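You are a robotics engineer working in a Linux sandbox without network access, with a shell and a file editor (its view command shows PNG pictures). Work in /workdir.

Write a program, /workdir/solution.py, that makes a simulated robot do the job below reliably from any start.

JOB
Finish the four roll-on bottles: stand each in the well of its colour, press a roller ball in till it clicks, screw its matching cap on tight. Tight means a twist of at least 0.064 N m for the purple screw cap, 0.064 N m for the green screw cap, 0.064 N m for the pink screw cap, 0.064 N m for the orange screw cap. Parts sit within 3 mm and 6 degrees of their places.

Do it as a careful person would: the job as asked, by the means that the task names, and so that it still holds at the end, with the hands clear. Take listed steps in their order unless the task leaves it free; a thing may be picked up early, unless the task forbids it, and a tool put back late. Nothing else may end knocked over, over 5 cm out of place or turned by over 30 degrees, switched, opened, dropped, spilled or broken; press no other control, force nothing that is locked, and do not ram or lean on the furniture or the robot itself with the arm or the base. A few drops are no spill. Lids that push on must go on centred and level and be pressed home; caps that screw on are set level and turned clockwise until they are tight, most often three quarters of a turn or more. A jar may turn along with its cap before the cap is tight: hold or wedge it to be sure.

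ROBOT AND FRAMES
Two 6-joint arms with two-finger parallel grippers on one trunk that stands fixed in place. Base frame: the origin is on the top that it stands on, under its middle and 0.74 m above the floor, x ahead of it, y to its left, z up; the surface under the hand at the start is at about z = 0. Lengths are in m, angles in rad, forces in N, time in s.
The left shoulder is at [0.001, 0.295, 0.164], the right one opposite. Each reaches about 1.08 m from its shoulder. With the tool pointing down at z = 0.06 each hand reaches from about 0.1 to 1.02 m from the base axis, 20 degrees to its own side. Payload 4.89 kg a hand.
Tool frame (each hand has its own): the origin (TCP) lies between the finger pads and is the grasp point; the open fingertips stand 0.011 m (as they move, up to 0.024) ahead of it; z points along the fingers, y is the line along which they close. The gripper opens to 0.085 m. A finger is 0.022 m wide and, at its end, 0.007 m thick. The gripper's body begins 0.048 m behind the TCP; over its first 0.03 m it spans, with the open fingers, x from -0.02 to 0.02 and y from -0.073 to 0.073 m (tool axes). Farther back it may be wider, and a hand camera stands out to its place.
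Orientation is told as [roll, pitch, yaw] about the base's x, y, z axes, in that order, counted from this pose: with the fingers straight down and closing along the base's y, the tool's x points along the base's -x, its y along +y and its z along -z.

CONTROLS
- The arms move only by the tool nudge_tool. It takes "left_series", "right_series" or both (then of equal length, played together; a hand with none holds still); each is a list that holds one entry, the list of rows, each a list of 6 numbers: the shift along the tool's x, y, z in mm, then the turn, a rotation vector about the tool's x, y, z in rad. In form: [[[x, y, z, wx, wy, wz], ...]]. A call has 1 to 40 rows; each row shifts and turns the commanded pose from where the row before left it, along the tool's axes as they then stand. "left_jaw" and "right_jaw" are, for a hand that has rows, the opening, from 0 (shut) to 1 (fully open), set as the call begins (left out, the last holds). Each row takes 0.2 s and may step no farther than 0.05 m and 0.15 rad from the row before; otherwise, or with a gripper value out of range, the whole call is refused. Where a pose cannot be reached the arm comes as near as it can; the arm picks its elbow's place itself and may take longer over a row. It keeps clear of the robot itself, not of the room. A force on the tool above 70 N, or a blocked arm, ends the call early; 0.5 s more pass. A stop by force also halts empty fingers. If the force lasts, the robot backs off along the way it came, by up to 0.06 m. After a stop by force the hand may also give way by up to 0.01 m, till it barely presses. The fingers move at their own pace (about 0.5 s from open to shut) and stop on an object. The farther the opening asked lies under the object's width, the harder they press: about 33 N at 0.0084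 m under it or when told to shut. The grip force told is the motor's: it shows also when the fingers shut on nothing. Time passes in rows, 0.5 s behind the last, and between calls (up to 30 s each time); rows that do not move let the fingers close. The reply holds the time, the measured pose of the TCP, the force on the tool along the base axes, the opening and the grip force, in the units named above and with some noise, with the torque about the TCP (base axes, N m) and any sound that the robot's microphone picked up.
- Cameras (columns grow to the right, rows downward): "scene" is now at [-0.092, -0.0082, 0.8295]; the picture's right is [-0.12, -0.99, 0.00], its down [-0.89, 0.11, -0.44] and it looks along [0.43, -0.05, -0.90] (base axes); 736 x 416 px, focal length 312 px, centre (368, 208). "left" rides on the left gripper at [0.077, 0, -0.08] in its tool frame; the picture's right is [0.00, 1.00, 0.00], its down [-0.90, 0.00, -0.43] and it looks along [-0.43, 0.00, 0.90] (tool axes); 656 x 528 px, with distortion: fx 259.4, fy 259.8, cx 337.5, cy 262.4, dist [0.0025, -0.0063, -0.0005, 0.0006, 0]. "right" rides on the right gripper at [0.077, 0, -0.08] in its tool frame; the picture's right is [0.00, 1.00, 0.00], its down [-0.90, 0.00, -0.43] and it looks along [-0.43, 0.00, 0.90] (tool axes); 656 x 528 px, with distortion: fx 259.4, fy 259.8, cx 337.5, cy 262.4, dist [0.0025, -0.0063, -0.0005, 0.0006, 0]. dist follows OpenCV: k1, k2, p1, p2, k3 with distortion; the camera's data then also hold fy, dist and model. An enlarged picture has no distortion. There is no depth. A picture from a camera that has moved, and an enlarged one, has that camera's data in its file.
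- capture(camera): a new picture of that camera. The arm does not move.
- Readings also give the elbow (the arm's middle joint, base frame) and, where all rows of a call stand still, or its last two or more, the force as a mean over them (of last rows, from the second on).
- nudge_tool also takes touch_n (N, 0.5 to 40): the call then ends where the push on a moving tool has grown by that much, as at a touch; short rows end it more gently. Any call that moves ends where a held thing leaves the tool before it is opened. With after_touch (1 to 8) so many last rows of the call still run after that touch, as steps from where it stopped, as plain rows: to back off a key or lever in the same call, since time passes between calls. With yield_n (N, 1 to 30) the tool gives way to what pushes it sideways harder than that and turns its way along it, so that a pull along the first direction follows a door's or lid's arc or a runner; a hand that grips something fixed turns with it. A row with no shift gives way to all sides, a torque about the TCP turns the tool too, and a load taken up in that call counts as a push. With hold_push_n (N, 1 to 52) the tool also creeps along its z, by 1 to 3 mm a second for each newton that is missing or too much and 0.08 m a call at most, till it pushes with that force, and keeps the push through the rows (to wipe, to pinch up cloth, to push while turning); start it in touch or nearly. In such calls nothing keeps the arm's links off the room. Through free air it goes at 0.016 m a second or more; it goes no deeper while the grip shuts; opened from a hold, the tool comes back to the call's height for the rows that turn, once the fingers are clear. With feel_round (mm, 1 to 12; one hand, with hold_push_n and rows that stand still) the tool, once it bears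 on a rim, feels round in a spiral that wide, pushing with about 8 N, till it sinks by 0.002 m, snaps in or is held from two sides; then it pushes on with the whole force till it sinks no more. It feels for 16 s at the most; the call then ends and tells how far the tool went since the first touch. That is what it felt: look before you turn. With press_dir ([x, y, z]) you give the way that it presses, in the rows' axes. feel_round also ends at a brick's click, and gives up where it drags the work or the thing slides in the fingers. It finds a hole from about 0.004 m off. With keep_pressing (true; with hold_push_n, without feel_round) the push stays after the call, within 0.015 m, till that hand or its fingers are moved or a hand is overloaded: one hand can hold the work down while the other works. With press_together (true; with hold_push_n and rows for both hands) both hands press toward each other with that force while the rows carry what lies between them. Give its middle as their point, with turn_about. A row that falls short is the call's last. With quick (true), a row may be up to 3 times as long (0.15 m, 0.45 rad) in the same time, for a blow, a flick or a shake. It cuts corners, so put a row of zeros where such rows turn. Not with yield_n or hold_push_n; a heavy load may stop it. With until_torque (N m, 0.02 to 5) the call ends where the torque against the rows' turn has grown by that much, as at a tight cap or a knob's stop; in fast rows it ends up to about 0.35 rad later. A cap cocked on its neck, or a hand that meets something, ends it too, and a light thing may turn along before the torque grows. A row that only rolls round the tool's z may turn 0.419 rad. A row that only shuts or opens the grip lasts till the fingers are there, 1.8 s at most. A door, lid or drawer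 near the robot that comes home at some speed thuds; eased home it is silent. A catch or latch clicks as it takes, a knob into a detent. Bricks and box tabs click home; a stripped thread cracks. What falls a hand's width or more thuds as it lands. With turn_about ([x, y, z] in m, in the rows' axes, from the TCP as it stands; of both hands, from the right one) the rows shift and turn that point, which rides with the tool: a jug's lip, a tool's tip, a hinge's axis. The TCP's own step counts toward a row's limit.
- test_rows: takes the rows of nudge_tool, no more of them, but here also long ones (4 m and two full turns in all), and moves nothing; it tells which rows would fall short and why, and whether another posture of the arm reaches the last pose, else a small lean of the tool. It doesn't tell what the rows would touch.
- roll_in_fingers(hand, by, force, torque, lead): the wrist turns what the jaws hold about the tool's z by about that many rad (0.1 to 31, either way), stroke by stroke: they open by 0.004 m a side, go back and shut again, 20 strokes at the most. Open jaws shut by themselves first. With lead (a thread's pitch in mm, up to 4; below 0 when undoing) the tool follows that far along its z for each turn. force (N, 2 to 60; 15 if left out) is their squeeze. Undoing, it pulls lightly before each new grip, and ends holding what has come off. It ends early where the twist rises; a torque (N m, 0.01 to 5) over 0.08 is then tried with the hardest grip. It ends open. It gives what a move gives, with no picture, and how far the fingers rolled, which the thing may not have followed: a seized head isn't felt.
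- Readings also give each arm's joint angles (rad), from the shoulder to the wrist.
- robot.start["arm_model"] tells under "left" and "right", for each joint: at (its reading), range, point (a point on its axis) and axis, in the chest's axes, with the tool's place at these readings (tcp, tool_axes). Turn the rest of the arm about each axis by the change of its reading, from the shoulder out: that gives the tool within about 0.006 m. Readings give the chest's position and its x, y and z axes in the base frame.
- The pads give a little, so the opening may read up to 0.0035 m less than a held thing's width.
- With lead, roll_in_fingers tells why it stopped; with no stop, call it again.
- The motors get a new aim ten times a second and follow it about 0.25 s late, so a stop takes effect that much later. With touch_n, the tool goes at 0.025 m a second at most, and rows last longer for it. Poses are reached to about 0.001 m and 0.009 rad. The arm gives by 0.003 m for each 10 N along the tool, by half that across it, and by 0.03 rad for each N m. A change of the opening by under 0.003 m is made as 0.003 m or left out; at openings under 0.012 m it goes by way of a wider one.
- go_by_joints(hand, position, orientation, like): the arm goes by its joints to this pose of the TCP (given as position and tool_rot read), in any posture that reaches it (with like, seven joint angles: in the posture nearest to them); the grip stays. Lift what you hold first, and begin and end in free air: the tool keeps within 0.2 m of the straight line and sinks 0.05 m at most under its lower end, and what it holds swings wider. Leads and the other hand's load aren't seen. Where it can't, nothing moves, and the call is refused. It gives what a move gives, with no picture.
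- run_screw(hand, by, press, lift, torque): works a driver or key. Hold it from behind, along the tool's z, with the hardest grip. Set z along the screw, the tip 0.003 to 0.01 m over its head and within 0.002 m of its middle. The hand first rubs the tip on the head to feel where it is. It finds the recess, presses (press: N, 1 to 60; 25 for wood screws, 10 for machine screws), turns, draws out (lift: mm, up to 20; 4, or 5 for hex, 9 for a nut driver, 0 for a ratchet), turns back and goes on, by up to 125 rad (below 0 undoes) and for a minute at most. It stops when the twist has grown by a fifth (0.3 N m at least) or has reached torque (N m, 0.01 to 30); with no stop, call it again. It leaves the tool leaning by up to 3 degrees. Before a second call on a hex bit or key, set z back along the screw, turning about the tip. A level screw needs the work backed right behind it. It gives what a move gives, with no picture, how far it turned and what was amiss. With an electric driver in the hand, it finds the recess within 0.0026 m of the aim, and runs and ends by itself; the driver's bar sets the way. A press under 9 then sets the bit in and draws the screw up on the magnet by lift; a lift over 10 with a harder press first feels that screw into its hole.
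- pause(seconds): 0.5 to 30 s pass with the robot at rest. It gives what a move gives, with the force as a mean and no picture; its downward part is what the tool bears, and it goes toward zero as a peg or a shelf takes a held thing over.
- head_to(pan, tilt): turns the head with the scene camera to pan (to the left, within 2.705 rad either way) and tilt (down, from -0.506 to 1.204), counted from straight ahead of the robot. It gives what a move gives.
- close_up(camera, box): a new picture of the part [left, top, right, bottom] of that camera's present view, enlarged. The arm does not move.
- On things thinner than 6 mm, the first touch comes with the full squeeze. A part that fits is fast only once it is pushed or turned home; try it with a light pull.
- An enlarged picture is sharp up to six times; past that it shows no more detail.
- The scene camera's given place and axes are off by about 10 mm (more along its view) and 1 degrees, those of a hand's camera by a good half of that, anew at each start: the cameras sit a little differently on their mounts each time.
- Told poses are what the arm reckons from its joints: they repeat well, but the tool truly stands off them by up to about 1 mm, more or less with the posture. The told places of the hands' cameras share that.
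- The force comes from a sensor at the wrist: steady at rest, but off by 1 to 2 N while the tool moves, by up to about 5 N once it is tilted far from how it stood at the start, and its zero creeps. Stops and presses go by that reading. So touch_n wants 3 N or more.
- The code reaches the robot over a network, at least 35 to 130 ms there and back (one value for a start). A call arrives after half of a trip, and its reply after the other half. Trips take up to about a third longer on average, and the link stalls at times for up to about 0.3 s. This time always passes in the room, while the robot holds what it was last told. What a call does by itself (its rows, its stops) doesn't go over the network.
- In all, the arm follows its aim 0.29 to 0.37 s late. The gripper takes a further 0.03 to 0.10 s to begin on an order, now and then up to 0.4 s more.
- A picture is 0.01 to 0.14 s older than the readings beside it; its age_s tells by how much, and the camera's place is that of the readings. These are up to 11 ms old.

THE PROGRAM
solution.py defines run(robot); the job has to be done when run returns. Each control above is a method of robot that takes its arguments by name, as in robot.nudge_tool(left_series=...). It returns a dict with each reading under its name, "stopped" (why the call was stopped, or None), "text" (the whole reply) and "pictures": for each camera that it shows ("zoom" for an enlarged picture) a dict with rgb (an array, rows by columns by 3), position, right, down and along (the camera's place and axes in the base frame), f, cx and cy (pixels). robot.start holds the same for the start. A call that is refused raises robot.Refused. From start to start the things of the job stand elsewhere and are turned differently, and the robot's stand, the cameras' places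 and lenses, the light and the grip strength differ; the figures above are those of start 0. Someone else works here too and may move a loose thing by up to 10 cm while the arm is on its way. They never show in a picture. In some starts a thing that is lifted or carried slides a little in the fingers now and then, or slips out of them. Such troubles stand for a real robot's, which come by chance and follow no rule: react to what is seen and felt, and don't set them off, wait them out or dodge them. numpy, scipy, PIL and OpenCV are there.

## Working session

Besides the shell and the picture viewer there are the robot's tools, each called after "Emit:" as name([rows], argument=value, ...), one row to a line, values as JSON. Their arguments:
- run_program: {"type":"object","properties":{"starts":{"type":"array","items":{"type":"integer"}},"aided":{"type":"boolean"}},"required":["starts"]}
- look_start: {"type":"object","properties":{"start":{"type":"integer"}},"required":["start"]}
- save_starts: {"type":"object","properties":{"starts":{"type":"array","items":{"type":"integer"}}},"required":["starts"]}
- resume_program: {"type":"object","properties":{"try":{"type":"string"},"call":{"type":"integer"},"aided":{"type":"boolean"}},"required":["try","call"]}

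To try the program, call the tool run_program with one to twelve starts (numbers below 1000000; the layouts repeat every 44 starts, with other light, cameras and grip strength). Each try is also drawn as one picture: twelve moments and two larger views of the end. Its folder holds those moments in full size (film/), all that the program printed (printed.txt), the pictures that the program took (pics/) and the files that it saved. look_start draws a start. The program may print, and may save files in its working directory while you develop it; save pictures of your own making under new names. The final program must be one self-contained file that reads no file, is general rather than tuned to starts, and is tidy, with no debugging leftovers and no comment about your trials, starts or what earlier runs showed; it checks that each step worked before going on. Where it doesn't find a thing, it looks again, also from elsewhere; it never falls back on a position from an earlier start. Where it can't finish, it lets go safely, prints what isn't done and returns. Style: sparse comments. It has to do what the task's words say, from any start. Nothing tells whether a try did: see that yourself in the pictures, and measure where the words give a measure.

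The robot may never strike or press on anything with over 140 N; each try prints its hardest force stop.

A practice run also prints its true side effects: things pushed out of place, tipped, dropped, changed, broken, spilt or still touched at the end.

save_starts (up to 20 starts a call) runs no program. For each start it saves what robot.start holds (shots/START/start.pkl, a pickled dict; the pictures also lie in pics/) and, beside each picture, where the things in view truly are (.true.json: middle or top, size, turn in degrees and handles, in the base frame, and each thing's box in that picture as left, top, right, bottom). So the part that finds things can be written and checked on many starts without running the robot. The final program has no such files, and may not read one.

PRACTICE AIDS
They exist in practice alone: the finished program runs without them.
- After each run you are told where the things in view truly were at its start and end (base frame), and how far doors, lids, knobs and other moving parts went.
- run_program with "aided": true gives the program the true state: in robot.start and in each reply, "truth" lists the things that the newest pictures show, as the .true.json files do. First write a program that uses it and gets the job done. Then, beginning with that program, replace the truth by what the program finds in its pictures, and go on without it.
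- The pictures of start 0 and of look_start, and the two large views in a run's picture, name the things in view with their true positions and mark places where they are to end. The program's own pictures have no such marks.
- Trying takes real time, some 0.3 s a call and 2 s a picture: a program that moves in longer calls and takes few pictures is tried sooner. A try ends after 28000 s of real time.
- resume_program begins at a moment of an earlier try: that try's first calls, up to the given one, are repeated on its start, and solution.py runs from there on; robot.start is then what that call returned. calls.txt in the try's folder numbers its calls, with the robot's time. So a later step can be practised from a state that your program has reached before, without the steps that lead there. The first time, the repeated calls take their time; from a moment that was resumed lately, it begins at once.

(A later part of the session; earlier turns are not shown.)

```bash
cd /workdir; cat src/b_plan.py
```

```text
# ---------------------------------------------------------------- arms and obstacles

JOINT_LOW = np.array([-2.9, -1.6, 0.3, -1.1, 0.35, -2.98])
JOINT_HIGH = np.array([2.9, 1.9, 2.8, 4.7, 2.8, 2.98])
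WRIST_TO_TCP = 0.242


def arm_base(hand):
    return np.array([0.06, 0.42 * SIDE[hand], 0.164])


def arm_plane(hand, heading):
    c, s, zero = np.cos(heading), np.sin(heading), np.zeros_like(heading)
    return np.stack([c, s, zero], -1), SIDE[hand] * np.stack([s, -c, zero], -1)


def forward(hand, q):
    """Tool positions, tool rotations and link capsules (end, end, radius) for joint angles q."""
    ahead, across = arm_plane(hand, -SIDE[hand] * q[..., 0])
    lift, bend, flex, tilt, spin = (q[..., i, None] for i in range(1, 6))
    shoulder = arm_base(hand) + 0.138 * across
    elbow = shoulder + 0.425 * (np.sin(lift) * ahead + np.cos(lift) * UP)
    fore = elbow - 0.131 * across
    wrist1 = fore + 0.392 * (np.sin(lift + bend) * ahead + np.cos(lift + bend) * UP)
    dip = lift + bend - flex
    link = np.cos(dip) * ahead - np.sin(dip) * UP
    wrist2 = wrist1 + 0.127 * across
    wrist3 = wrist2 + 0.1 * link
    z = np.cos(tilt) * across - np.sin(tilt) * (np.sin(dip) * ahead + np.cos(dip) * UP)
    x = -np.cos(spin) * link + SIDE[hand] * np.sin(spin) * np.cross(z, link)
    links = [(shoulder - 0.1 * across, shoulder + 0.02 * across, 0.062), (shoulder, elbow, 0.054),
             (elbow + 0.02 * across, fore + 0.01 * across, 0.06), (fore, wrist1, 0.043),
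             (wrist1 - 0.02 * across, wrist2, 0.044), (wrist2 - 0.025 * link, wrist3, 0.044),
             (wrist3 - 0.025 * z, wrist3 + 0.1 * z, 0.044)]
    return wrist3 + WRIST_TO_TCP * z, np.stack([x, np.cross(z, x), z], -1), links


def inverse(hand, p, R):
    """Joint angles of the elbow-up posture; NaN where the pose is out of reach."""
    z = R[..., 2]
    w = p - WRIST_TO_TCP * z - arm_base(hand)
    with np.errstate(invalid="ignore"):
        reach = np.sqrt(w[..., 0] ** 2 + w[..., 1] ** 2 - 0.134 ** 2)
        heading = wrap(np.arctan2(w[..., 1], w[..., 0]) + SIDE[hand] * np.arctan2(0.134, reach))
        ahead, across = arm_plane(hand, heading)
        tilt = np.arccos((z * across).sum(-1))
        dip = np.arctan2(-(z * ahead).sum(-1), -z[..., 2])
        out, high = reach - 0.1 * np.cos(dip), w[..., 2] + 0.1 * np.sin(dip)
        bend = np.arccos((out ** 2 + high ** 2 - 0.425 ** 2 - 0.392 ** 2) / (2 * 0.425 * 0.392))
        lift = np.arctan2(out, high) - np.arctan2(0.392 * np.sin(bend), 0.425 + 0.392 * np.cos(bend))
        link = np.cos(dip)[..., None] * ahead - np.sin(dip)[..., None] * UP
        spin = np.arctan2(SIDE[hand] * (R[..., 0] * np.cross(z, link)).sum(-1), -(R[..., 0] * link).sum(-1))
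    return np.stack([-SIDE[hand] * heading, lift, bend, lift + bend - dip, tilt, spin], -1)


def joints_at(hand, poses):
    return inverse(hand, np.array([pose.p for pose in poses]), np.array([pose.R for pose in poses]))


def fingertip(opening):
    return np.interp(opening, [0.02, 0.035, 0.05, 0.085], [0.0244, 0.0232, 0.0212, 0.011])


def hand_spheres(opening):
    """Rows of x, y, z, radius in the tool frame."""
    gap, tip = opening / 2 / MM, fingertip(opening) / MM
    half = [(x, gap + 3.3, tip - back, 3.5) for x in (-7.5, 0, 7.5) for back in (3.5, 12, 23)]
    half += [(0, gap + 7, tip - back, 7.5) for back in (14, 26, 38)]
    half += [(0, gap + 14, -36, 18), (0, 45, -62, 22), (0, 42, -85, 23), (80, 9, -101, 20)]
    middle = [(0, 0, -70, 24), (0, 0, -112, 42), (-38, 0, -103, 25), (52, 0, -115, 20)]
    return np.array(half + [(x, -y, z, r) for x, y, z, r in half] + middle) * MM


def thing_spheres(kind, pose):
    radius = HALF[kind][0] * (1.3 if kind == "bottle" else 1.1)
    along = np.linspace(-1, 1, 5) * (HALF[kind][2] - 0.6 * radius)
    return np.c_[pose.p + np.outer(along, pose.R[:, 2]), np.full(5, radius)]


def box(frame, x, y, z, margin=0.0):
    """A rounded box is (pose, half sizes, radius)."""
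    span = np.array([x, y, z], float)
    return Pose(frame.to_world(span.mean(1)), frame.R), np.diff(span)[:, 0] / 2, margin


def capsule(a, b, radius):
    a, b = np.array(a, float), np.array(b, float)
    z = unit(b - a)
    x = unit(np.cross(z, [0.31, 0.57, 0.76]))
    return Pose((a + b) / 2, np.c_[x, np.cross(z, x), z]), np.array([0, 0, np.linalg.norm(b - a) / 2]), radius


def thing_box(thing):
    rounding = 0.002 if thing.kind == "bottle" else 0.5 * HALF[thing.kind][0]
    return thing.pose, HALF[thing.kind] - rounding, rounding


def leaflet_box(site, leaflet):
    """leaflet is the middle of the sheet's lower edge; until it is measured, all its usual places count."""
    foot, half = (leaflet, 0.21) if leaflet else (site @ flat_pose(-0.012, 0.162, 0, 0), 0.325)
    return box(foot @ Pose(np.zeros(3), turn("x", LEAFLET_SLOPE)), (-half, half), (0, 0.297), (-0.05, 0), 0.005)


def fixed_obstacles(site, leaflet):
    base = flat_pose(0, 0, 0, 0)
    return [box(site, (-2, 2), (-2, 2), (-1, 0)),
            box(site, (-0.35, 0.35), (-0.115, 0.155), (-1, BOARD_TOP)),
            box(site, (-0.122, 0.122), (-0.042, 0.042), (-1, BLOCK_TOP)),
            box(site, (0.145, 0.325), (0.0775, 0.1025), (-1, 0.028)),
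            box(site, (-2, 2), (0.42, 2), (-1, 2), 0.02),                # back wall
            box(site, (0.655, 2), (-2, 2), (-1, 2), 0.02),               # side wall
            box(site, (0.575, 1), (-1, -0.21), (0.32, 0.36), 0.02),      # towel bar
            box(site, (0.55, 1), (-1, -0.38), (-1, 0.36), 0.02),         # towel
            leaflet_box(site, leaflet),
            capsule([0, 0, -0.05], [0, 0, 0.06], 0.06),                  # the head's pole
            box(base, (-0.09, 0.075), (-0.03, 0.03), (0.085, 0.115), 0.01),
            capsule([0.005, 0, 0.1], [-0.09, 0, 0.8], 0.035),
            capsule([-0.09, -0.04, 0.84], [-0.09, 0.04, 0.84], 0.07)]


def column(hand):
    return capsule(arm_base(hand) - 0.164 * UP, arm_base(hand) + 0.01 * UP, 0.078)


def arm_obstacles(hand, q):
    p, R, links = forward(hand, q)
    return [capsule(a, b, radius + 0.012) for a, b, radius in links] + [
        box(Pose(p, R), (-0.02, 0.02), (-0.07, 0.07), (-0.1, 0.025), 0.015),
        box(Pose(p, R), (-0.055, 0.1), (-0.04, 0.04), (-0.14, -0.08), 0.015)]


def distances(points, boxes):
    """Signed distance from each point to each rounded box."""
    axes = np.stack([pose.R for pose, _, _ in boxes], -1).astype(np.float32)
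    origins = np.stack([pose.p @ pose.R for pose, _, _ in boxes], -1).astype(np.float32)
    halves = np.stack([half for _, half, _ in boxes], -1).astype(np.float32)
    flat = points.reshape(-1, 3).astype(np.float32)
    over = [np.abs(flat @ axes[:, i] - origins[i]) - halves[i] for i in range(3)]
    outside = np.sqrt(sum(np.maximum(o, 0) ** 2 for o in over))
    inside = np.minimum(np.maximum(np.maximum(over[0], over[1]), over[2]), 0)
    radii = np.array([radius for _, _, radius in boxes], np.float32)
    return (outside + inside - radii).reshape(points.shape[:-1] + (len(boxes),))


def segment_distance(points, a, b):
    span = (b - a)[:, None]
    offset = points - a[:, None]
    share = np.clip((offset * span).sum(-1) / (span * span).sum(-1), 0, 1)
    return np.linalg.norm(offset - share[..., None] * span, axis=-1)


def clearance(hand, q, spheres, obstacles):
    """The least gap that the arm and its hand keep at each posture; -1 outside the joints' range."""
    gaps = np.full(len(q), -1.0)
    valid = np.flatnonzero(((q > JOINT_LOW) & (q < JOINT_HIGH)).all(-1))
    for start in range(0, len(valid), 100):
        part = valid[start:start + 100]
        p, R, links = forward(hand, q[part])
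        points, radii = [p[:, None] + spheres[:, :3] @ R.transpose(0, 2, 1)], [spheres[:, 3]]
        for (a, b, radius), count in zip(links[::-1], (4, 3, 4, 9, 4, 8, 2)):
            points.append(a[:, None] + np.linspace(0, 1, count)[:, None] * (b - a)[:, None])
            radii.append(np.full(count, radius))
        points, radii = np.concatenate(points, 1), np.concatenate(radii)
        gap = distances(points, obstacles).min(-1) - radii
        tool, wrist = len(spheres), len(spheres) + 11
        gap[:, :wrist] = np.minimum(gap[:, :wrist], distances(points[:, :wrist], [column(hand)])[..., 0] - radii[:wrist])
        for (a, b, radius), count in zip(links, (wrist, wrist, tool, tool, tool)):
            own = segment_distance(points[:, :count], a, b) - radii[:count] - radius - 0.008
            gap[:, :count] = np.minimum(gap[:, :count], own)
        gaps[part] = gap.min(-1)
    return gaps


def straight(a, b, step=0.045, swing=0.14):
    """Poses from a (left out) to b."""
    vector = Rotation.from_matrix(a.R.T @ b.R).as_rotvec()
    count = max(1, int(np.ceil(max(np.linalg.norm(b.p - a.p) / step, np.linalg.norm(vector) / swing))))
    return [Pose(a.p + share * (b.p - a.p), a.R @ Rotation.from_rotvec(share * vector).as_matrix())
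            for share in np.arange(1, count + 1) / count]


def by_joints(hand, a, b, step=0.045, swing=0.14):
    """Poses along the straight line in joint space from a (left out) to b."""
    share = np.linspace(0, 1, 41)
    p, R, _ = forward(hand, a + share[:, None] * (b - a))
    turns = Rotation.from_matrix(R[:-1].transpose(0, 2, 1) @ R[1:]).magnitude()
    effort = np.r_[0, np.cumsum(np.maximum(np.linalg.norm(np.diff(p, axis=0), axis=1) / step, turns / swing) + 1e-9)]
    share = np.interp(np.linspace(0, effort[-1], int(np.ceil(effort[-1])) + 1)[1:], effort, share)
    p, R, _ = forward(hand, a + share[:, None] * (b - a))
    return [Pose(*pair) for pair in zip(p, R)]


def lowest_point(pose, spheres):
    return (pose.to_world(spheres[:, :3])[:, 2] - spheres[:, 3]).min()


def plan_route(hand, start, goal, spheres, obstacles, rng):
    """Poses that lead from start to goal clear of everything, or None."""
    ends = clearance(hand, joints_at(hand, [start, goal]), spheres, obstacles)

    def is_clear(route, margin):
        fine = [pose for a, b in zip([start] + route, route) for pose in straight(a, b, 0.016, 0.075)]
        q = joints_at(hand, [start] + fine)
        if not np.abs(np.diff(q, axis=0)).max() < 0.25:
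            return False
        needed = np.full(len(fine), margin)
        for end, gap in zip((start, goal), ends):
            away = np.array([np.linalg.norm(pose.p - end.p) + 0.1 * np.abs(pose.R - end.R).max() for pose in fine])
            needed = np.minimum(needed, gap - 0.002 + 0.1 * away)
        return (clearance(hand, q[1:], spheres, obstacles) >= needed).all()

    def raised(pose, floor):
        return pose.moved(max(0.0, floor - lowest_point(pose, spheres)) * UP)

    def through(floor, stops):
        first, last = raised(start, floor), raised(goal, floor)
        q = joints_at(hand, [first] + stops + [last])
        if np.isnan(q).any():
            return None
        middle = [pose for a, b in zip(q, q[1:]) for pose in by_joints(hand, a, b)]
        if min(lowest_point(pose, spheres) for pose in middle) < min(floor, 0.095) - 0.002:
            return None
        return (straight(start, first) if first.p[2] > start.p[2] else []) + middle + (
            straight(last, goal) if last.p[2] > goal.p[2] else [])

    distance, angle = apart(start, goal)
    if distance < 0.08 and angle < 0.5 and is_clear(straight(start, goal), 0.008):
        return straight(start, goal)
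    for floor in (0.1, 0.115, 0.135, 0.17, 0.22, 0.3):
        route = through(floor, [])
        if route and is_clear(route, 0.012):
            return route
    for attempt in range(120):
        stops = []
        for share in ((0.5,), (0.2, 0.8))[attempt % 2]:
            p = start.p + share * (goal.p - start.p) + rng.normal(0, [0.1, 0.1, 0.04])
            p[2] = max(p[2], rng.uniform(0.16, 0.4))
            stops.append(Pose(p, tool_rotation(rng.uniform(-2.2, 2.2), rng.normal(0, 0.25))))
        if clearance(hand, joints_at(hand, stops), spheres, obstacles).min() > 0.02:
            route = through(rng.choice([0.0, 0.1, 0.1, 0.15, 0.22]), stops)
            if route and is_clear(route, 0.012 if attempt < 60 else 0.005):
                return route
    return None


# ---------------------------------------------------------------- grasps and places

APPROACH = 0.055


@dataclass
class Grasp:
    hand: str
    tool: Pose
    width: float
    opening: float
    cost: float


def grasp_shapes(thing, leans, spins):
    """Tool poses round a thing, with width and cost. The lean is the hand's angle from the thing's z."""
    along = {"bottle": 4, "cap": 1, "ball": 2.6}[thing.kind] * MM
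    pinch = thing.pose.p + along * thing.pose.R[:, 2]
    for lean, spin in product(leans, spins):
        R = thing.pose.R @ tool_rotation(spin, lean)
        if R[2, 2] > -0.45 or abs(R[2, 1]) > 0.55:
            continue
        for depth in (3,) if thing.kind == "ball" else (6, 3.5, 1):
            if thing.kind == "cap" and depth < 3 and abs(np.sin(2 * lean)) < 0.8:
                continue
            tool = Pose(pinch + (depth * MM - fingertip(GRIP_WIDTH[thing.kind])) * R[:, 2], R)
            yield tool, GRIP_WIDTH[thing.kind], 0.1 * (6 - depth) + 4 * abs(R[2, 1])


def end_grasp_shapes(cap):
    """A lying cap taken by its two ends, for when its sides cannot be reached."""
    axis = cap.pose.R[:, 2]
    for flip, tilt, shift, depth in product((0, np.pi), np.radians([0, 25, -25]), (0, 5, -5), (6, 2, -1)):
        R = tool_rotation(np.arctan2(axis[1], axis[0]) + np.pi / 2 + flip, tilt)
        width = 2 * HALF["cap"][2]
        p = cap.pose.p + shift * MM * R[:, 0] + (depth * MM - fingertip(width)) * R[:, 2]
        yield Pose(p, R), width, 1 + 0.15 * (6 - depth) + 0.1 * abs(shift)


def candidate_shapes(thing, purpose):
    """purpose: "seat" (along the axis, for fitting), "tip" (for a quarter turn) or "shift"."""
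    count = 4 if thing.kind == "bottle" else 12 if thing.attitude == "lying" else 24
    spins = np.arange(count) * 2 * np.pi / count
    if purpose == "seat":
        return list(grasp_shapes(thing, [0.0], spins))
    if purpose == "tip":
        leans = np.radians([45, -45, 38, -38, 52, -52, 60, -60])
        leans = np.pi - leans if thing.attitude == "inverted" else leans
        return [(tool, width, cost + 2 * abs(-tool.R[2, 2] - 0.707))
                for tool, width, cost in grasp_shapes(thing, leans, spins) if abs(tool.R[2, 1]) < 0.1]
    shapes = list(grasp_shapes(thing, np.radians(np.arange(-180, 180, 15)), spins[::2] if count == 24 else spins))
    if thing.attitude != "lying":
        shapes = [shape for shape in shapes if abs(shape[0].R[2, 1]) < 0.1]
    elif thing.kind == "cap":
        shapes += end_grasp_shapes(thing)
    return [(tool, width, cost + 4 * (1 + tool.R[2, 2])) for tool, width, cost in shapes]


def stroke_clearance(hand, tools, opening, obstacles, lift=0.06):
    """For each tool pose, the least gap on the way in along z and on the way up."""
    spheres = hand_spheres(opening)
    p, R = np.array([tool.p for tool in tools]), np.array([tool.R for tool in tools])
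    q = inverse(hand, p, R)
    gap = clearance(hand, q, spheres, obstacles)
    for back, rise, spare in ((APPROACH, 0, 0.004), (0, lift, 0.004), (0.02, 0, 0), (0, 0.02, 0)):
        ok = np.flatnonzero(gap > 0)
        other = inverse(hand, p[ok] - back * R[ok, :, 2] + rise * UP, R[ok])
        gap[ok] = np.where(np.abs(other - q[ok]).max(-1) < 1, np.minimum(
            gap[ok], clearance(hand, other, spheres, obstacles) - spare), -1)
    return gap, q


def find_grasps(hand, thing, purpose, obstacles):
    shapes = candidate_shapes(thing, purpose)
    found = []
    for spare, penalty in ((0.016, 0), (0.007, 1.0)):
        for width in {width for _, width, _ in shapes}:
            group = [shape for shape in shapes if shape[1] == width]
            gaps, q = stroke_clearance(hand, [tool for tool, _, _ in group], width + spare, obstacles)
            found += [Grasp(hand, tool, width, width + spare, cost + penalty + 250 * max(0, 0.006 - gap) + strain)
                      for (tool, _, cost), gap, strain in zip(group, gaps, awkwardness(q)) if gap > 0.0015]
        if len(found) > 3:
            break
    return sorted(found, key=lambda grasp: grasp.cost)


def awkwardness(q):
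    return 0.15 * np.abs(q[:, 5]) + 4 * np.maximum(np.abs(q[:, 5]) - 2.6, 0) + 4 * np.maximum(q[:, 2] - 2.6, 0)


def free_spots(site, obstacles, near):
    """Roomy places on the board with their costs, the best first."""
    grid = np.array(list(product(np.arange(-0.3, 0.301, 0.03), np.arange(-0.075, 0.11, 0.03), [0.03])))
    points = site.to_world(grid)
    room = distances(points, obstacles[2:]).min(-1)
    cost = 2 * np.linalg.norm(points - near, axis=1) + 40 * np.maximum(0.075 - room, 0)
    cost += 8 * np.maximum(0.24 - points[:, 0], 0)
    chosen = []
    for k in np.argsort(cost):
        if room[k] > 0.035 and all(np.linalg.norm(points[k] - points[j]) > 0.05 for j in chosen):
            chosen.append(k)
    return [(points[k] * [1, 1, 0], cost[k]) for k in chosen[:14]]


def find_rests(grasp, thing, purpose, site, obstacles):
    """Where and how to set a grasped thing down on the board: (cost, tool pose, thing) triples."""
    held = grasp.tool.inverse() @ thing.pose
    axis = held.R[:, 2]
    attitude = thing.attitude
    if purpose == "tip":
        attitude = "upright" if attitude == "lying" else "lying"
    wanted = {"upright": 1, "lying": 0, "inverted": -1}[attitude]
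    tilts = [0.0] if abs(axis[1]) > 0.7 else wrap(np.arange(4) * np.pi / 2 - np.arctan2(-axis[0], -axis[2]))
    tilts = [t for t in tilts if abs(t) < 1.15 and abs((tool_rotation(0, t) @ axis)[2] - wanted) < 0.2]
    height = BOARD_TOP + HALF[thing.kind][0 if attitude == "lying" else 2]
    options = []
    for (spot, cost), yaw, tilt in product(free_spots(site, obstacles, thing.pose.p), np.arange(-6, 6) * np.pi / 6, tilts):
        R = tool_rotation(yaw, tilt)
        options.append((cost, Pose(spot + height * UP - R @ held.p, R)))
    if not options:
        return []
    gaps, q = stroke_clearance(grasp.hand, [tool for _, tool in options], grasp.width + 0.014, obstacles)
    travel = np.abs(q - joints_at(grasp.hand, [grasp.tool])).max(-1)
    rests = [(cost + strain + 0.3 * way + 250 * max(0, 0.005 - gap), tool, replace(thing, pose=tool @ held))
             for (cost, tool), gap, way, strain in zip(options, gaps, travel, awkwardness(q)) if gap > 0.0015]
    return sorted(rests, key=lambda rest: rest[0])
```

```bash
cd /workdir; cat src/d_move.py; cat dev/collect.py; for s in 45 46 71; do echo == $s; cat runs/018_start$s/log.txt | tail -40; done
```

```text
# ---------------------------------------------------------------- moving the arms

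class Arms:
    """Keeps the commanded poses and what is known of the workplace, and moves without collisions."""

    def __init__(self, robot):
        self.robot = robot
        self.reading = robot.start
        self.commanded = {hand: self.measured(hand) for hand in SIDE}
        self.opening = {hand: self.width(hand) for hand in SIDE}
        self.load = {hand: None for hand in SIDE}
        self.site = self.leaflet = None
        self.things = {}
        self.rng = np.random.default_rng(0)

    def measured(self, hand):
        R = Rotation.from_euler("xyz", self.reading[hand + "_tool_rot"]).as_matrix() @ tool_rotation(0.0)
        return Pose(np.array(self.reading[hand + "_position"], float), R)

    def width(self, hand):
        return self.reading[hand + "_width"]

    def joints(self, hand):
        return joints_at(hand, [self.measured(hand)])[0]

    def obstacles(self, hand, skip=(), other_arm=False):
        boxes = fixed_obstacles(self.site, self.leaflet) + [column(OTHER[hand])]
        boxes += [thing_box(thing) for key, thing in self.things.items() if key not in skip]
        return boxes + (arm_obstacles(OTHER[hand], self.joints(OTHER[hand])) if other_arm else [])

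    def spheres(self, hand, opening=None):
        spheres = hand_spheres(self.opening[hand])
        if opening is not None:
            spheres = np.r_[spheres, hand_spheres(opening)]
        load = self.load[hand]
        return spheres if load is None else np.r_[spheres, thing_spheres(load.kind, load.pose)]

    def rows(self, hand, poses):
        steps = [a.inverse() @ b for a, b in zip([self.commanded[hand]] + poses, poses)]
        return [[*map(float, step.p / MM), *map(float, Rotation.from_matrix(step.R).as_rotvec())] for step in steps]

    def follow(self, hand, poses, opening=None, **options):
        """Plays the poses as rows; returns why the move stopped, or None."""
        if opening is not None:
            self.opening[hand] = opening
            options[hand + "_jaw"] = float(np.clip(opening / 0.085, 0, 1))
        for start in range(0, len(poses), 40):
            part = poses[start:start + 40]
            self.reading = self.robot.nudge_tool(**{hand + "_series": [self.rows(hand, part)]}, **options)
            if self.reading["stopped"]:
                self.commanded[hand] = self.measured(hand)
                return self.reading["stopped"]
            self.commanded[hand] = part[-1]
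        return None

    def resync(self, hand):
        """In free air the measured pose scatters round the commanded one, so it corrects its drift."""
        told, reckoned = self.measured(hand), self.commanded[hand]
        distance, angle = apart(told, reckoned)
        if distance > 0.01 or angle > 0.04:
            self.commanded[hand] = told
            raise Trouble(f"the {hand} arm fell short of its goal")
        error = Rotation.from_matrix(reckoned.R.T @ told.R).as_rotvec()
        self.commanded[hand] = Pose(reckoned.p + 0.7 * (told.p - reckoned.p),
                                    reckoned.R @ Rotation.from_rotvec(0.4 * error).as_matrix())

    def glide(self, hand, goal, opening=None, step=0.045):
        stopped = self.follow(hand, straight(self.commanded[hand], goal, step), opening)
        if stopped:
            raise Trouble(stopped)
        self.resync(hand)

    def set_jaws(self, hand, opening):
        self.follow(hand, [self.commanded[hand]], opening)

    def route(self, hand, goal, opening=None, skip=()):
        obstacles = self.obstacles(hand, skip, other_arm=True)
        for _ in range(3):
            route = plan_route(hand, self.commanded[hand], goal, self.spheres(hand, opening), obstacles, self.rng)
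            if route is None or len(route) < 4:
                return route
            rows = self.rows(hand, route[1::2] + route[-1:] if len(route) > 40 else route)[:40]
            if "fall short" not in self.robot.test_rows(**{hand + "_series": [rows]})["text"]:
                return route
            obstacles = obstacles[:2] + [(pose, half, radius + 0.006) for pose, half, radius in obstacles[2:]]
        return None

    def travel(self, hand, route, opening=None):
        stopped = self.follow(hand, route, opening)
        if stopped:
            raise Trouble(stopped)
        self.resync(hand)

    def go(self, hand, goal, opening=None, then=(), skip=()):
        """Takes a hand to the goal, first parking the other arm clear of it and of the poses that follow."""
        self.park(OTHER[hand], [goal, *then])
        route = self.route(hand, goal, opening, skip)
        if route is None:
            self.park(OTHER[hand], [goal, *then, self.commanded[hand]], wanted=0.2)
            route = self.route(hand, goal, opening, skip)
        if route is None:
            raise Trouble(f"no clear way for the {hand} hand")
        self.travel(hand, route, opening)

    def park(self, hand, poses, wanted=0.04):
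        """Unless it already is, moves an arm well clear of the other hand's poses and of the block."""
        other = OTHER[hand]
        over_block = Pose(self.site.p + 0.2 * UP, tool_rotation(0.0))
        busy = [shape for q in joints_at(other, [*poses, over_block]) if not np.isnan(q).any()
                for shape in arm_obstacles(other, q)]
        now = self.joints(hand)
        stands = np.array([now] + [[swing, lift, reach - lift, reach, np.pi / 2, 0] for swing, lift, reach in
                                   product(np.arange(-1.2, 0.7, 0.3), (-0.75, -0.45, -0.15), (1.05, 1.35, 1.65))])
        spheres = hand_spheres(0.085)
        room = self.room_for(hand, stands, busy)
        if room[0] > wanted:
            return
        safe = clearance(hand, stands, spheres, self.obstacles(hand, other_arm=True)) > 0.02
        cost = 0.02 * np.abs(stands - now)[:, :3].max(-1) - np.minimum(room, max(wanted, 0.12))
        for k in [k for k in np.argsort(cost) if safe[k] and room[k] > room[0] + 0.005][:4]:
            route = self.route(hand, Pose(*forward(hand, stands[k])[:2]))
            if route:
                return self.travel(hand, route)

    @staticmethod
    def room_for(hand, q, obstacles):
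        p, _, links = forward(hand, q)
        links = links + [(links[-1][1], p, 0.08)]
        share = np.linspace(0, 1, 7)[:, None, None]
        return np.min([distances(a + share * (b - a), obstacles).min((0, 2)) - radius for a, b, radius in links], 0)

import pickle, time, traceback
IDX={'lav':0,'pur':0,'min':1,'gre':1,'ros':2,'pin':2,'ora':3}
def run(robot):
    A=Arms(robot); log=[]; out=open('log.txt','w')
    def say(*a): print(*a,file=out,flush=True)
    def absorb(T):
        for t in T:
            n=t['name']
            if 'oil bottle' in n or 'cap' in n.split():
                k='bottle' if 'bottle' in n else 'cap'; a=np.radians(t['yaw'])
                if t['tilt']<45: P=flat_pose(*t['centre'],a)
                elif t['tilt']>135: P=Pose(np.array(t['centre']),turn('x',np.pi))
                else: P=lying_pose(*t['centre'],a+np.pi/2)
                A.things[k,IDX[n[:3]]]=Thing(k,IDX[n[:3]],P)
            if 'leaflet' in n: A.leaflet=flat_pose(*t['centre'][:2],0,np.radians(t['yaw']))@flat_pose(0,-0.0965,0,0)
    T=robot.start['truth']; absorb(T)
    balls=sorted([t for t in T if 'ball' in t['name']],key=lambda t:-t['centre'][1])
    site=flat_pose(0,0,0,np.radians(balls[0]['yaw'])); site.p=np.array(balls[0]['centre'])-site.R@SOCKETS[0]; site.p[2]=0
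    A.site=site
    for k in range(4): A.things['ball',k]=Thing('ball',k,Pose(site.to_world(SOCKETS[k]),site.R))
    def rec(tag,cam,o):
        c=list(o['pictures'].values())[0]; absorb(o['truth'])
        d={k:v for k,v in c.items() if k!='rgb'}; d['png']=cv2.imencode('.png',c['rgb'])[1].tobytes()
        log.append(dict(tag=tag,cam=cam,pic=d,truth=o['truth'],tool={h:(A.measured(h).p,A.measured(h).R) for h in SIDE},width={h:A.width(h) for h in SIDE})); return c
    def proj(c,P):
        d=np.asarray(P)-c['position']; z=d@c['along']
        return np.stack([c['cx']+c['f']*(d@c['right'])/z,c['cy']+c['f']*(d@c['down'])/z],-1),z
    def shot(tag,h,P=None,r=0.05):
        c=rec(tag+' wide',h,robot.capture(camera=h))
        if P is not None:
            (u,v),z=proj(c,P); hw=max(45,c['f']*r/z)
            rec(tag+' zoom',h,robot.close_up(camera=h,box=[int(max(0,u-hw*1.24)),int(max(0,v-hw)),int(min(656,u+hw*1.24)),int(min(528,v+hw))]))
    def go(h,goal,**k):
        t=time.time()
        try:
            A.go(h,goal,**k); m=A.measured(h)
            say('go',h,'t',A.reading['t'],'real',round(time.time()-t,1),'err',((m.p-goal.p)/MM).round(1),Rotation.from_matrix(m.R@goal.R.T).as_rotvec().round(4)); return True
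        except Trouble as e: say('TROUBLE',h,e,goal.p.round(3)); return False
    def view(P,rng,yaw,tilt,ahead):
        R=tool_rotation(yaw,tilt); ray=np.array([-np.sin(ahead),0,np.cos(ahead)])
        return Pose(P-R@(ray*rng+[0.077,0,-0.08]),R)
    y0=site.yaw+np.pi/2
    for box_ in ([245,110,490,290],): rec('scene0 zoom','scene',robot.close_up(camera='scene',box=box_))
    for h in ('right','left'):
        s=SIDE[h]
        for k,(rng,yaw,tilt,ah) in enumerate([(0.40,0,0,0.15),(0.24,0,-0.2,0.2),(0.25,-s*1.2,0,0.25),(0.25,s*1.0,0.2,0.15)]):
            P=site.to_world([-s*0.25 if k==0 else 0,0,0.048]); g=view(P,rng,y0+yaw,tilt,ah)
            if clearance(h,joints_at(h,[g]),hand_spheres(0.085),A.obstacles(h))[0]<0.01: say('cal view blocked',h,k); continue
            if go(h,g): shot(f'cal{k}',h,P,0.25 if k==0 else 0.11)
        if h=='left':
            pass
        for key,t in list(A.things.items()):
            if key[0]=='ball' and key[1]!=1: continue
            t=A.things[key]
            if (site.to_local(t.pose.p)[0]>0)!=(h=='right'): continue
            a0=np.arctan2(t.pose.R[1,2],t.pose.R[0,2]) if t.attitude=='lying' else A.rng.uniform(0,6.3)
            cands=[view(t.pose.p,0.18,a0+k*np.pi+d,tl,0.43) for d in (0,0.5,-0.5,1,-1) for tl in (-0.25,0) for k in (0,1)]
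            ok=[c for c,g in zip(cands,clearance(h,joints_at(h,cands),hand_spheres(0.06),A.obstacles(h))) if g>0.012]
            if ok and go(h,ok[0],opening=0.06): shot(f'look {key[0]} {key[1]}',h,t.pose.p,0.055 if key[0]=='bottle' else 0.04)
            obs=A.obstacles(h,[key])
            G=find_grasps(h,t,'seat' if t.attitude=='upright' else 'tip',obs) or find_grasps(h,t,'shift',obs)
            if G and go(h,G[0].tool.backed(APPROACH),opening=G[0].opening): shot(f'hover {key[0]} {key[1]}',h,t.pose.p,0.055 if key[0]=='bottle' else 0.04)
        if h=='right':
            A.park('right',[Pose(site.p+0.2*UP,tool_rotation(0.0))],wanted=0.1)
    A.park('left',[],wanted=0.1)
    for box_ in ([245,110,490,290],[120,80,368,300],[368,80,616,300],[120,30,616,330]): rec('scene1 zoom','scene',robot.close_up(camera='scene',box=box_))
    pickle.dump(dict(log=log,site=(site.p,site.R)),open('data.pkl','wb'))
    print('done',len(log),A.reading['t'])
== 45
go right t 2.0 real 2.9 err [-0.5 -0.1 -0.9] [-0.0023 -0.0048 -0.0002]
go right t 4.3 real 2.9 err [ 0.1  0.7 -0.1] [-0.002  -0.0009  0.0034]
go right t 6.9 real 3.3 err [-0.1 -0.4  0.8] [0.0021 0.0045 0.0028]
go right t 11.0 real 6.3 err [ 0.3 -0.1  0.2] [ 0.0044  0.0002 -0.0036]
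go right t 17.1 real 9.0 err [-0.7  0.7 -0.7] [ 0.0007  0.0007 -0.0056]
go right t 24.4 real 11.8 err [-0.3 -0.1 -0.1] [-0.0023 -0.0025  0.0034]
go right t 34.7 real 14.2 err [-0.3  0.3 -0.2] [-0.0027 -0.0035  0.0023]
go right t 40.6 real 7.4 err [ 0.4  0.4 -0.2] [ 0.0002  0.001  -0.0006]
go right t 44.9 real 6.0 err [-0.6 -0.1 -0.1] [0.0021 0.0036 0.0027]
go right t 47.8 real 6.1 err [ 0.2 -0.4  0. ] [-0.0013 -0.0004 -0.    ]
go right t 50.7 real 5.1 err [ 0.1 -0.2  0.3] [-0.0009  0.0029  0.0036]
go right t 53.4 real 4.3 err [-0.1  0.2 -0.2] [ 0.0003  0.0023 -0.0041]
go right t 57.2 real 6.5 err [-0.8 -0.2  0.2] [0.0037 0.0016 0.0034]
go right t 59.9 real 2.6 err [ 0.3  0.5 -0.1] [ 0.002  -0.0001 -0.004 ]
go left t 65.1 real 2.8 err [-0.6  0.2 -0.1] [-0.0011 -0.0019 -0.0042]
go left t 67.4 real 2.9 err [-0.  -0.7 -0. ] [ 0.0019 -0.0011  0.0052]
go left t 70.1 real 4.1 err [ 0.3 -0.1 -0. ] [ 0.0044 -0.0007  0.0008]
go left t 74.1 real 7.5 err [-0.1  0.4 -0.2] [-0.0044  0.0008 -0.0008]
go left t 77.0 real 3.2 err [ 0.1 -0.1 -0.2] [-0.0043  0.0012  0.0013]
TROUBLE left no clear way for the left hand [0.249 0.449 0.052]
go left t 86.3 real 11.8 err [ 0.2 -0.2 -0.1] [ 0.0048  0.0022 -0.0004]
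go left t 90.4 real 6.3 err [ 0.3  0.4 -0.6] [ 0.002  -0.0004 -0.002 ]
go left t 93.9 real 4.9 err [-0.5  0.  -0.5] [-0.003  -0.0019  0.0023]
go left t 98.2 real 4.8 err [-0.2 -0.2  0.1] [-0.0014  0.0021 -0.0011]
go left t 107.0 real 11.1 err [-0.  -0.1  0.2] [ 0.0016 -0.0024 -0.0025]
go left t 112.9 real 8.0 err [-0.4  0.5  1. ] [-0.0018  0.0069  0.0007]
== 46
cal view blocked right 0
go right t 2.5 real 3.4 err [-0.6  0.   0.2] [-0.0021 -0.0006 -0.002 ]
go right t 5.4 real 3.4 err [0.  0.4 0.4] [0.0011 0.0017 0.0004]
go right t 9.6 real 5.4 err [-0.1 -0.1 -0.1] [0.0037 0.0014 0.0004]
go right t 15.6 real 11.0 err [-0.1  0.1  0.5] [0.0026 0.0015 0.0022]
go right t 19.4 real 4.4 err [ 0.5  0.5 -0.7] [-0.0049 -0.0046  0.0016]
go right t 22.8 real 3.9 err [-0.1  0.3 -0.3] [0.0009 0.0004 0.0039]
go right t 25.7 real 5.3 err [ 0.4 -0.5  0.3] [-0.0004  0.0046 -0.0006]
go right t 33.3 real 10.1 err [-0.6 -0.6  0.3] [0.0017 0.0036 0.0023]
go right t 40.0 real 8.8 err [0.1 0.7 0.1] [-0.0016 -0.0066  0.0035]
go left t 45.0 real 3.0 err [ 0.2  0.7 -0.1] [-0.0004 -0.002  -0.0036]
go left t 47.6 real 4.8 err [-0.3 -0.1  0.2] [ 0.005  -0.      0.0024]
go left t 50.4 real 3.7 err [ 0.6 -0.4  0.3] [-0.0044  0.0023 -0.0026]
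go left t 54.7 real 5.4 err [ 0.1 -0.1  0.3] [ 0.0007 -0.0007  0.0014]
go left t 57.5 real 2.6 err [-0.2 -0.3 -0.4] [-0.0017 -0.0022 -0.0001]
go left t 59.7 real 3.4 err [ 0.  -0.7  0. ] [-0.0016  0.0012 -0.0055]
go left t 62.1 real 4.4 err [-0.3 -0.4  0.2] [0.0049 0.0003 0.0051]
go left t 65.6 real 4.4 err [ 0.5 -0.7  0.2] [-0.0013 -0.0025 -0.0059]
go left t 70.4 real 8.3 err [ 0.2  0.2 -0.3] [-0.0034 -0.0028  0.0006]
go left t 73.4 real 5.8 err [ 0.2 -0.2  0. ] [-0.0047  0.0062  0.0035]
go left t 77.4 real 5.6 err [-0.3 -0.2 -1.2] [ 0.0003 -0.003   0.0009]
go left t 79.7 real 3.5 err [-0.5 -0.1 -0.7] [ 0.0017  0.0025 -0.0036]
== 71
cal view blocked right 0
go right t 3.0 real 4.6 err [-0.   0.5 -0.2] [-0.0024 -0.0027 -0.0018]
go right t 5.7 real 4.6 err [ 0.1 -0.6  0.2] [ 0.0035 -0.0019  0.0046]
go right t 9.8 real 5.1 err [-0.2  0.2  0.1] [0.0002 0.0044 0.0004]
go right t 12.5 real 4.6 err [ 0.1  0.2 -0.1] [-0.0011  0.0034  0.0008]
go right t 18.8 real 9.3 err [ 0.5 -0.2  0.2] [-0.0016  0.0023  0.0002]
go right t 24.3 real 8.8 err [ 0.   0.2 -0.5] [ 0.0018 -0.0049 -0.0061]
go right t 32.0 real 10.2 err [-0.5  0.4 -0.6] [-0.0021 -0.0029 -0.0019]
go right t 36.1 real 6.0 err [ 0.4  0.1 -0.7] [0.0008 0.0006 0.0021]
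go right t 42.0 real 10.1 err [-0.1  0.5  0.4] [-0.0017  0.0051 -0.0003]
go right t 47.0 real 7.5 err [-0.2 -0.  -0.1] [-0.0001 -0.0029 -0.0026]
go right t 50.7 real 5.5 err [0.7 0.  0.2] [ 0.0001  0.004  -0.0021]
go right t 54.0 real 4.4 err [ 0.1 -0.3  0.2] [-0.0005 -0.0019  0.003 ]
go right t 58.8 real 6.5 err [ 0.1  0.5 -0. ] [-0.0006 -0.0035 -0.003 ]
go right t 62.1 real 4.5 err [-0.3 -0.6 -0.5] [-0.0005  0.0027  0.0048]
go right t 64.2 real 2.4 err [ 0.5  0.2 -0.2] [0.0023 0.0017 0.0018]
go left t 69.7 real 2.9 err [-0.6  0.2 -0.6] [-0.0006 -0.004  -0.0004]
go left t 72.0 real 3.8 err [-0.5  0.2  0.7] [ 0.0043  0.0024 -0.0006]
go left t 74.7 real 3.7 err [ 0.  -0.3 -0.6] [-0.0024  0.0015  0.0026]
go left t 78.8 real 5.2 err [ 0.  -0.2 -0.3] [ 0.0023 -0.002   0.0036]
go left t 84.7 real 7.7 err [-0.2 -0.2  0.5] [-0.0008  0.003  -0.0048]
go left t 88.8 real 6.9 err [-0.5 -0.4  0.5] [-0.0037 -0.0039  0.002 ]
go left t 91.2 real 2.8 err [0.1 0.4 0.3] [-0.0028  0.0008 -0.0005]
go left t 92.4 real 1.7 err [-0.6 -0.1 -0.1] [0.003  0.0033 0.0002]
go left t 95.9 real 5.0 err [ 0.1  0.5 -0.3] [-0.0022 -0.0064  0.0038]
go left t 98.0 real 2.7 err [ 0.1 -0.1 -0.3] [-0.0018 -0.0008  0.0014]
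```

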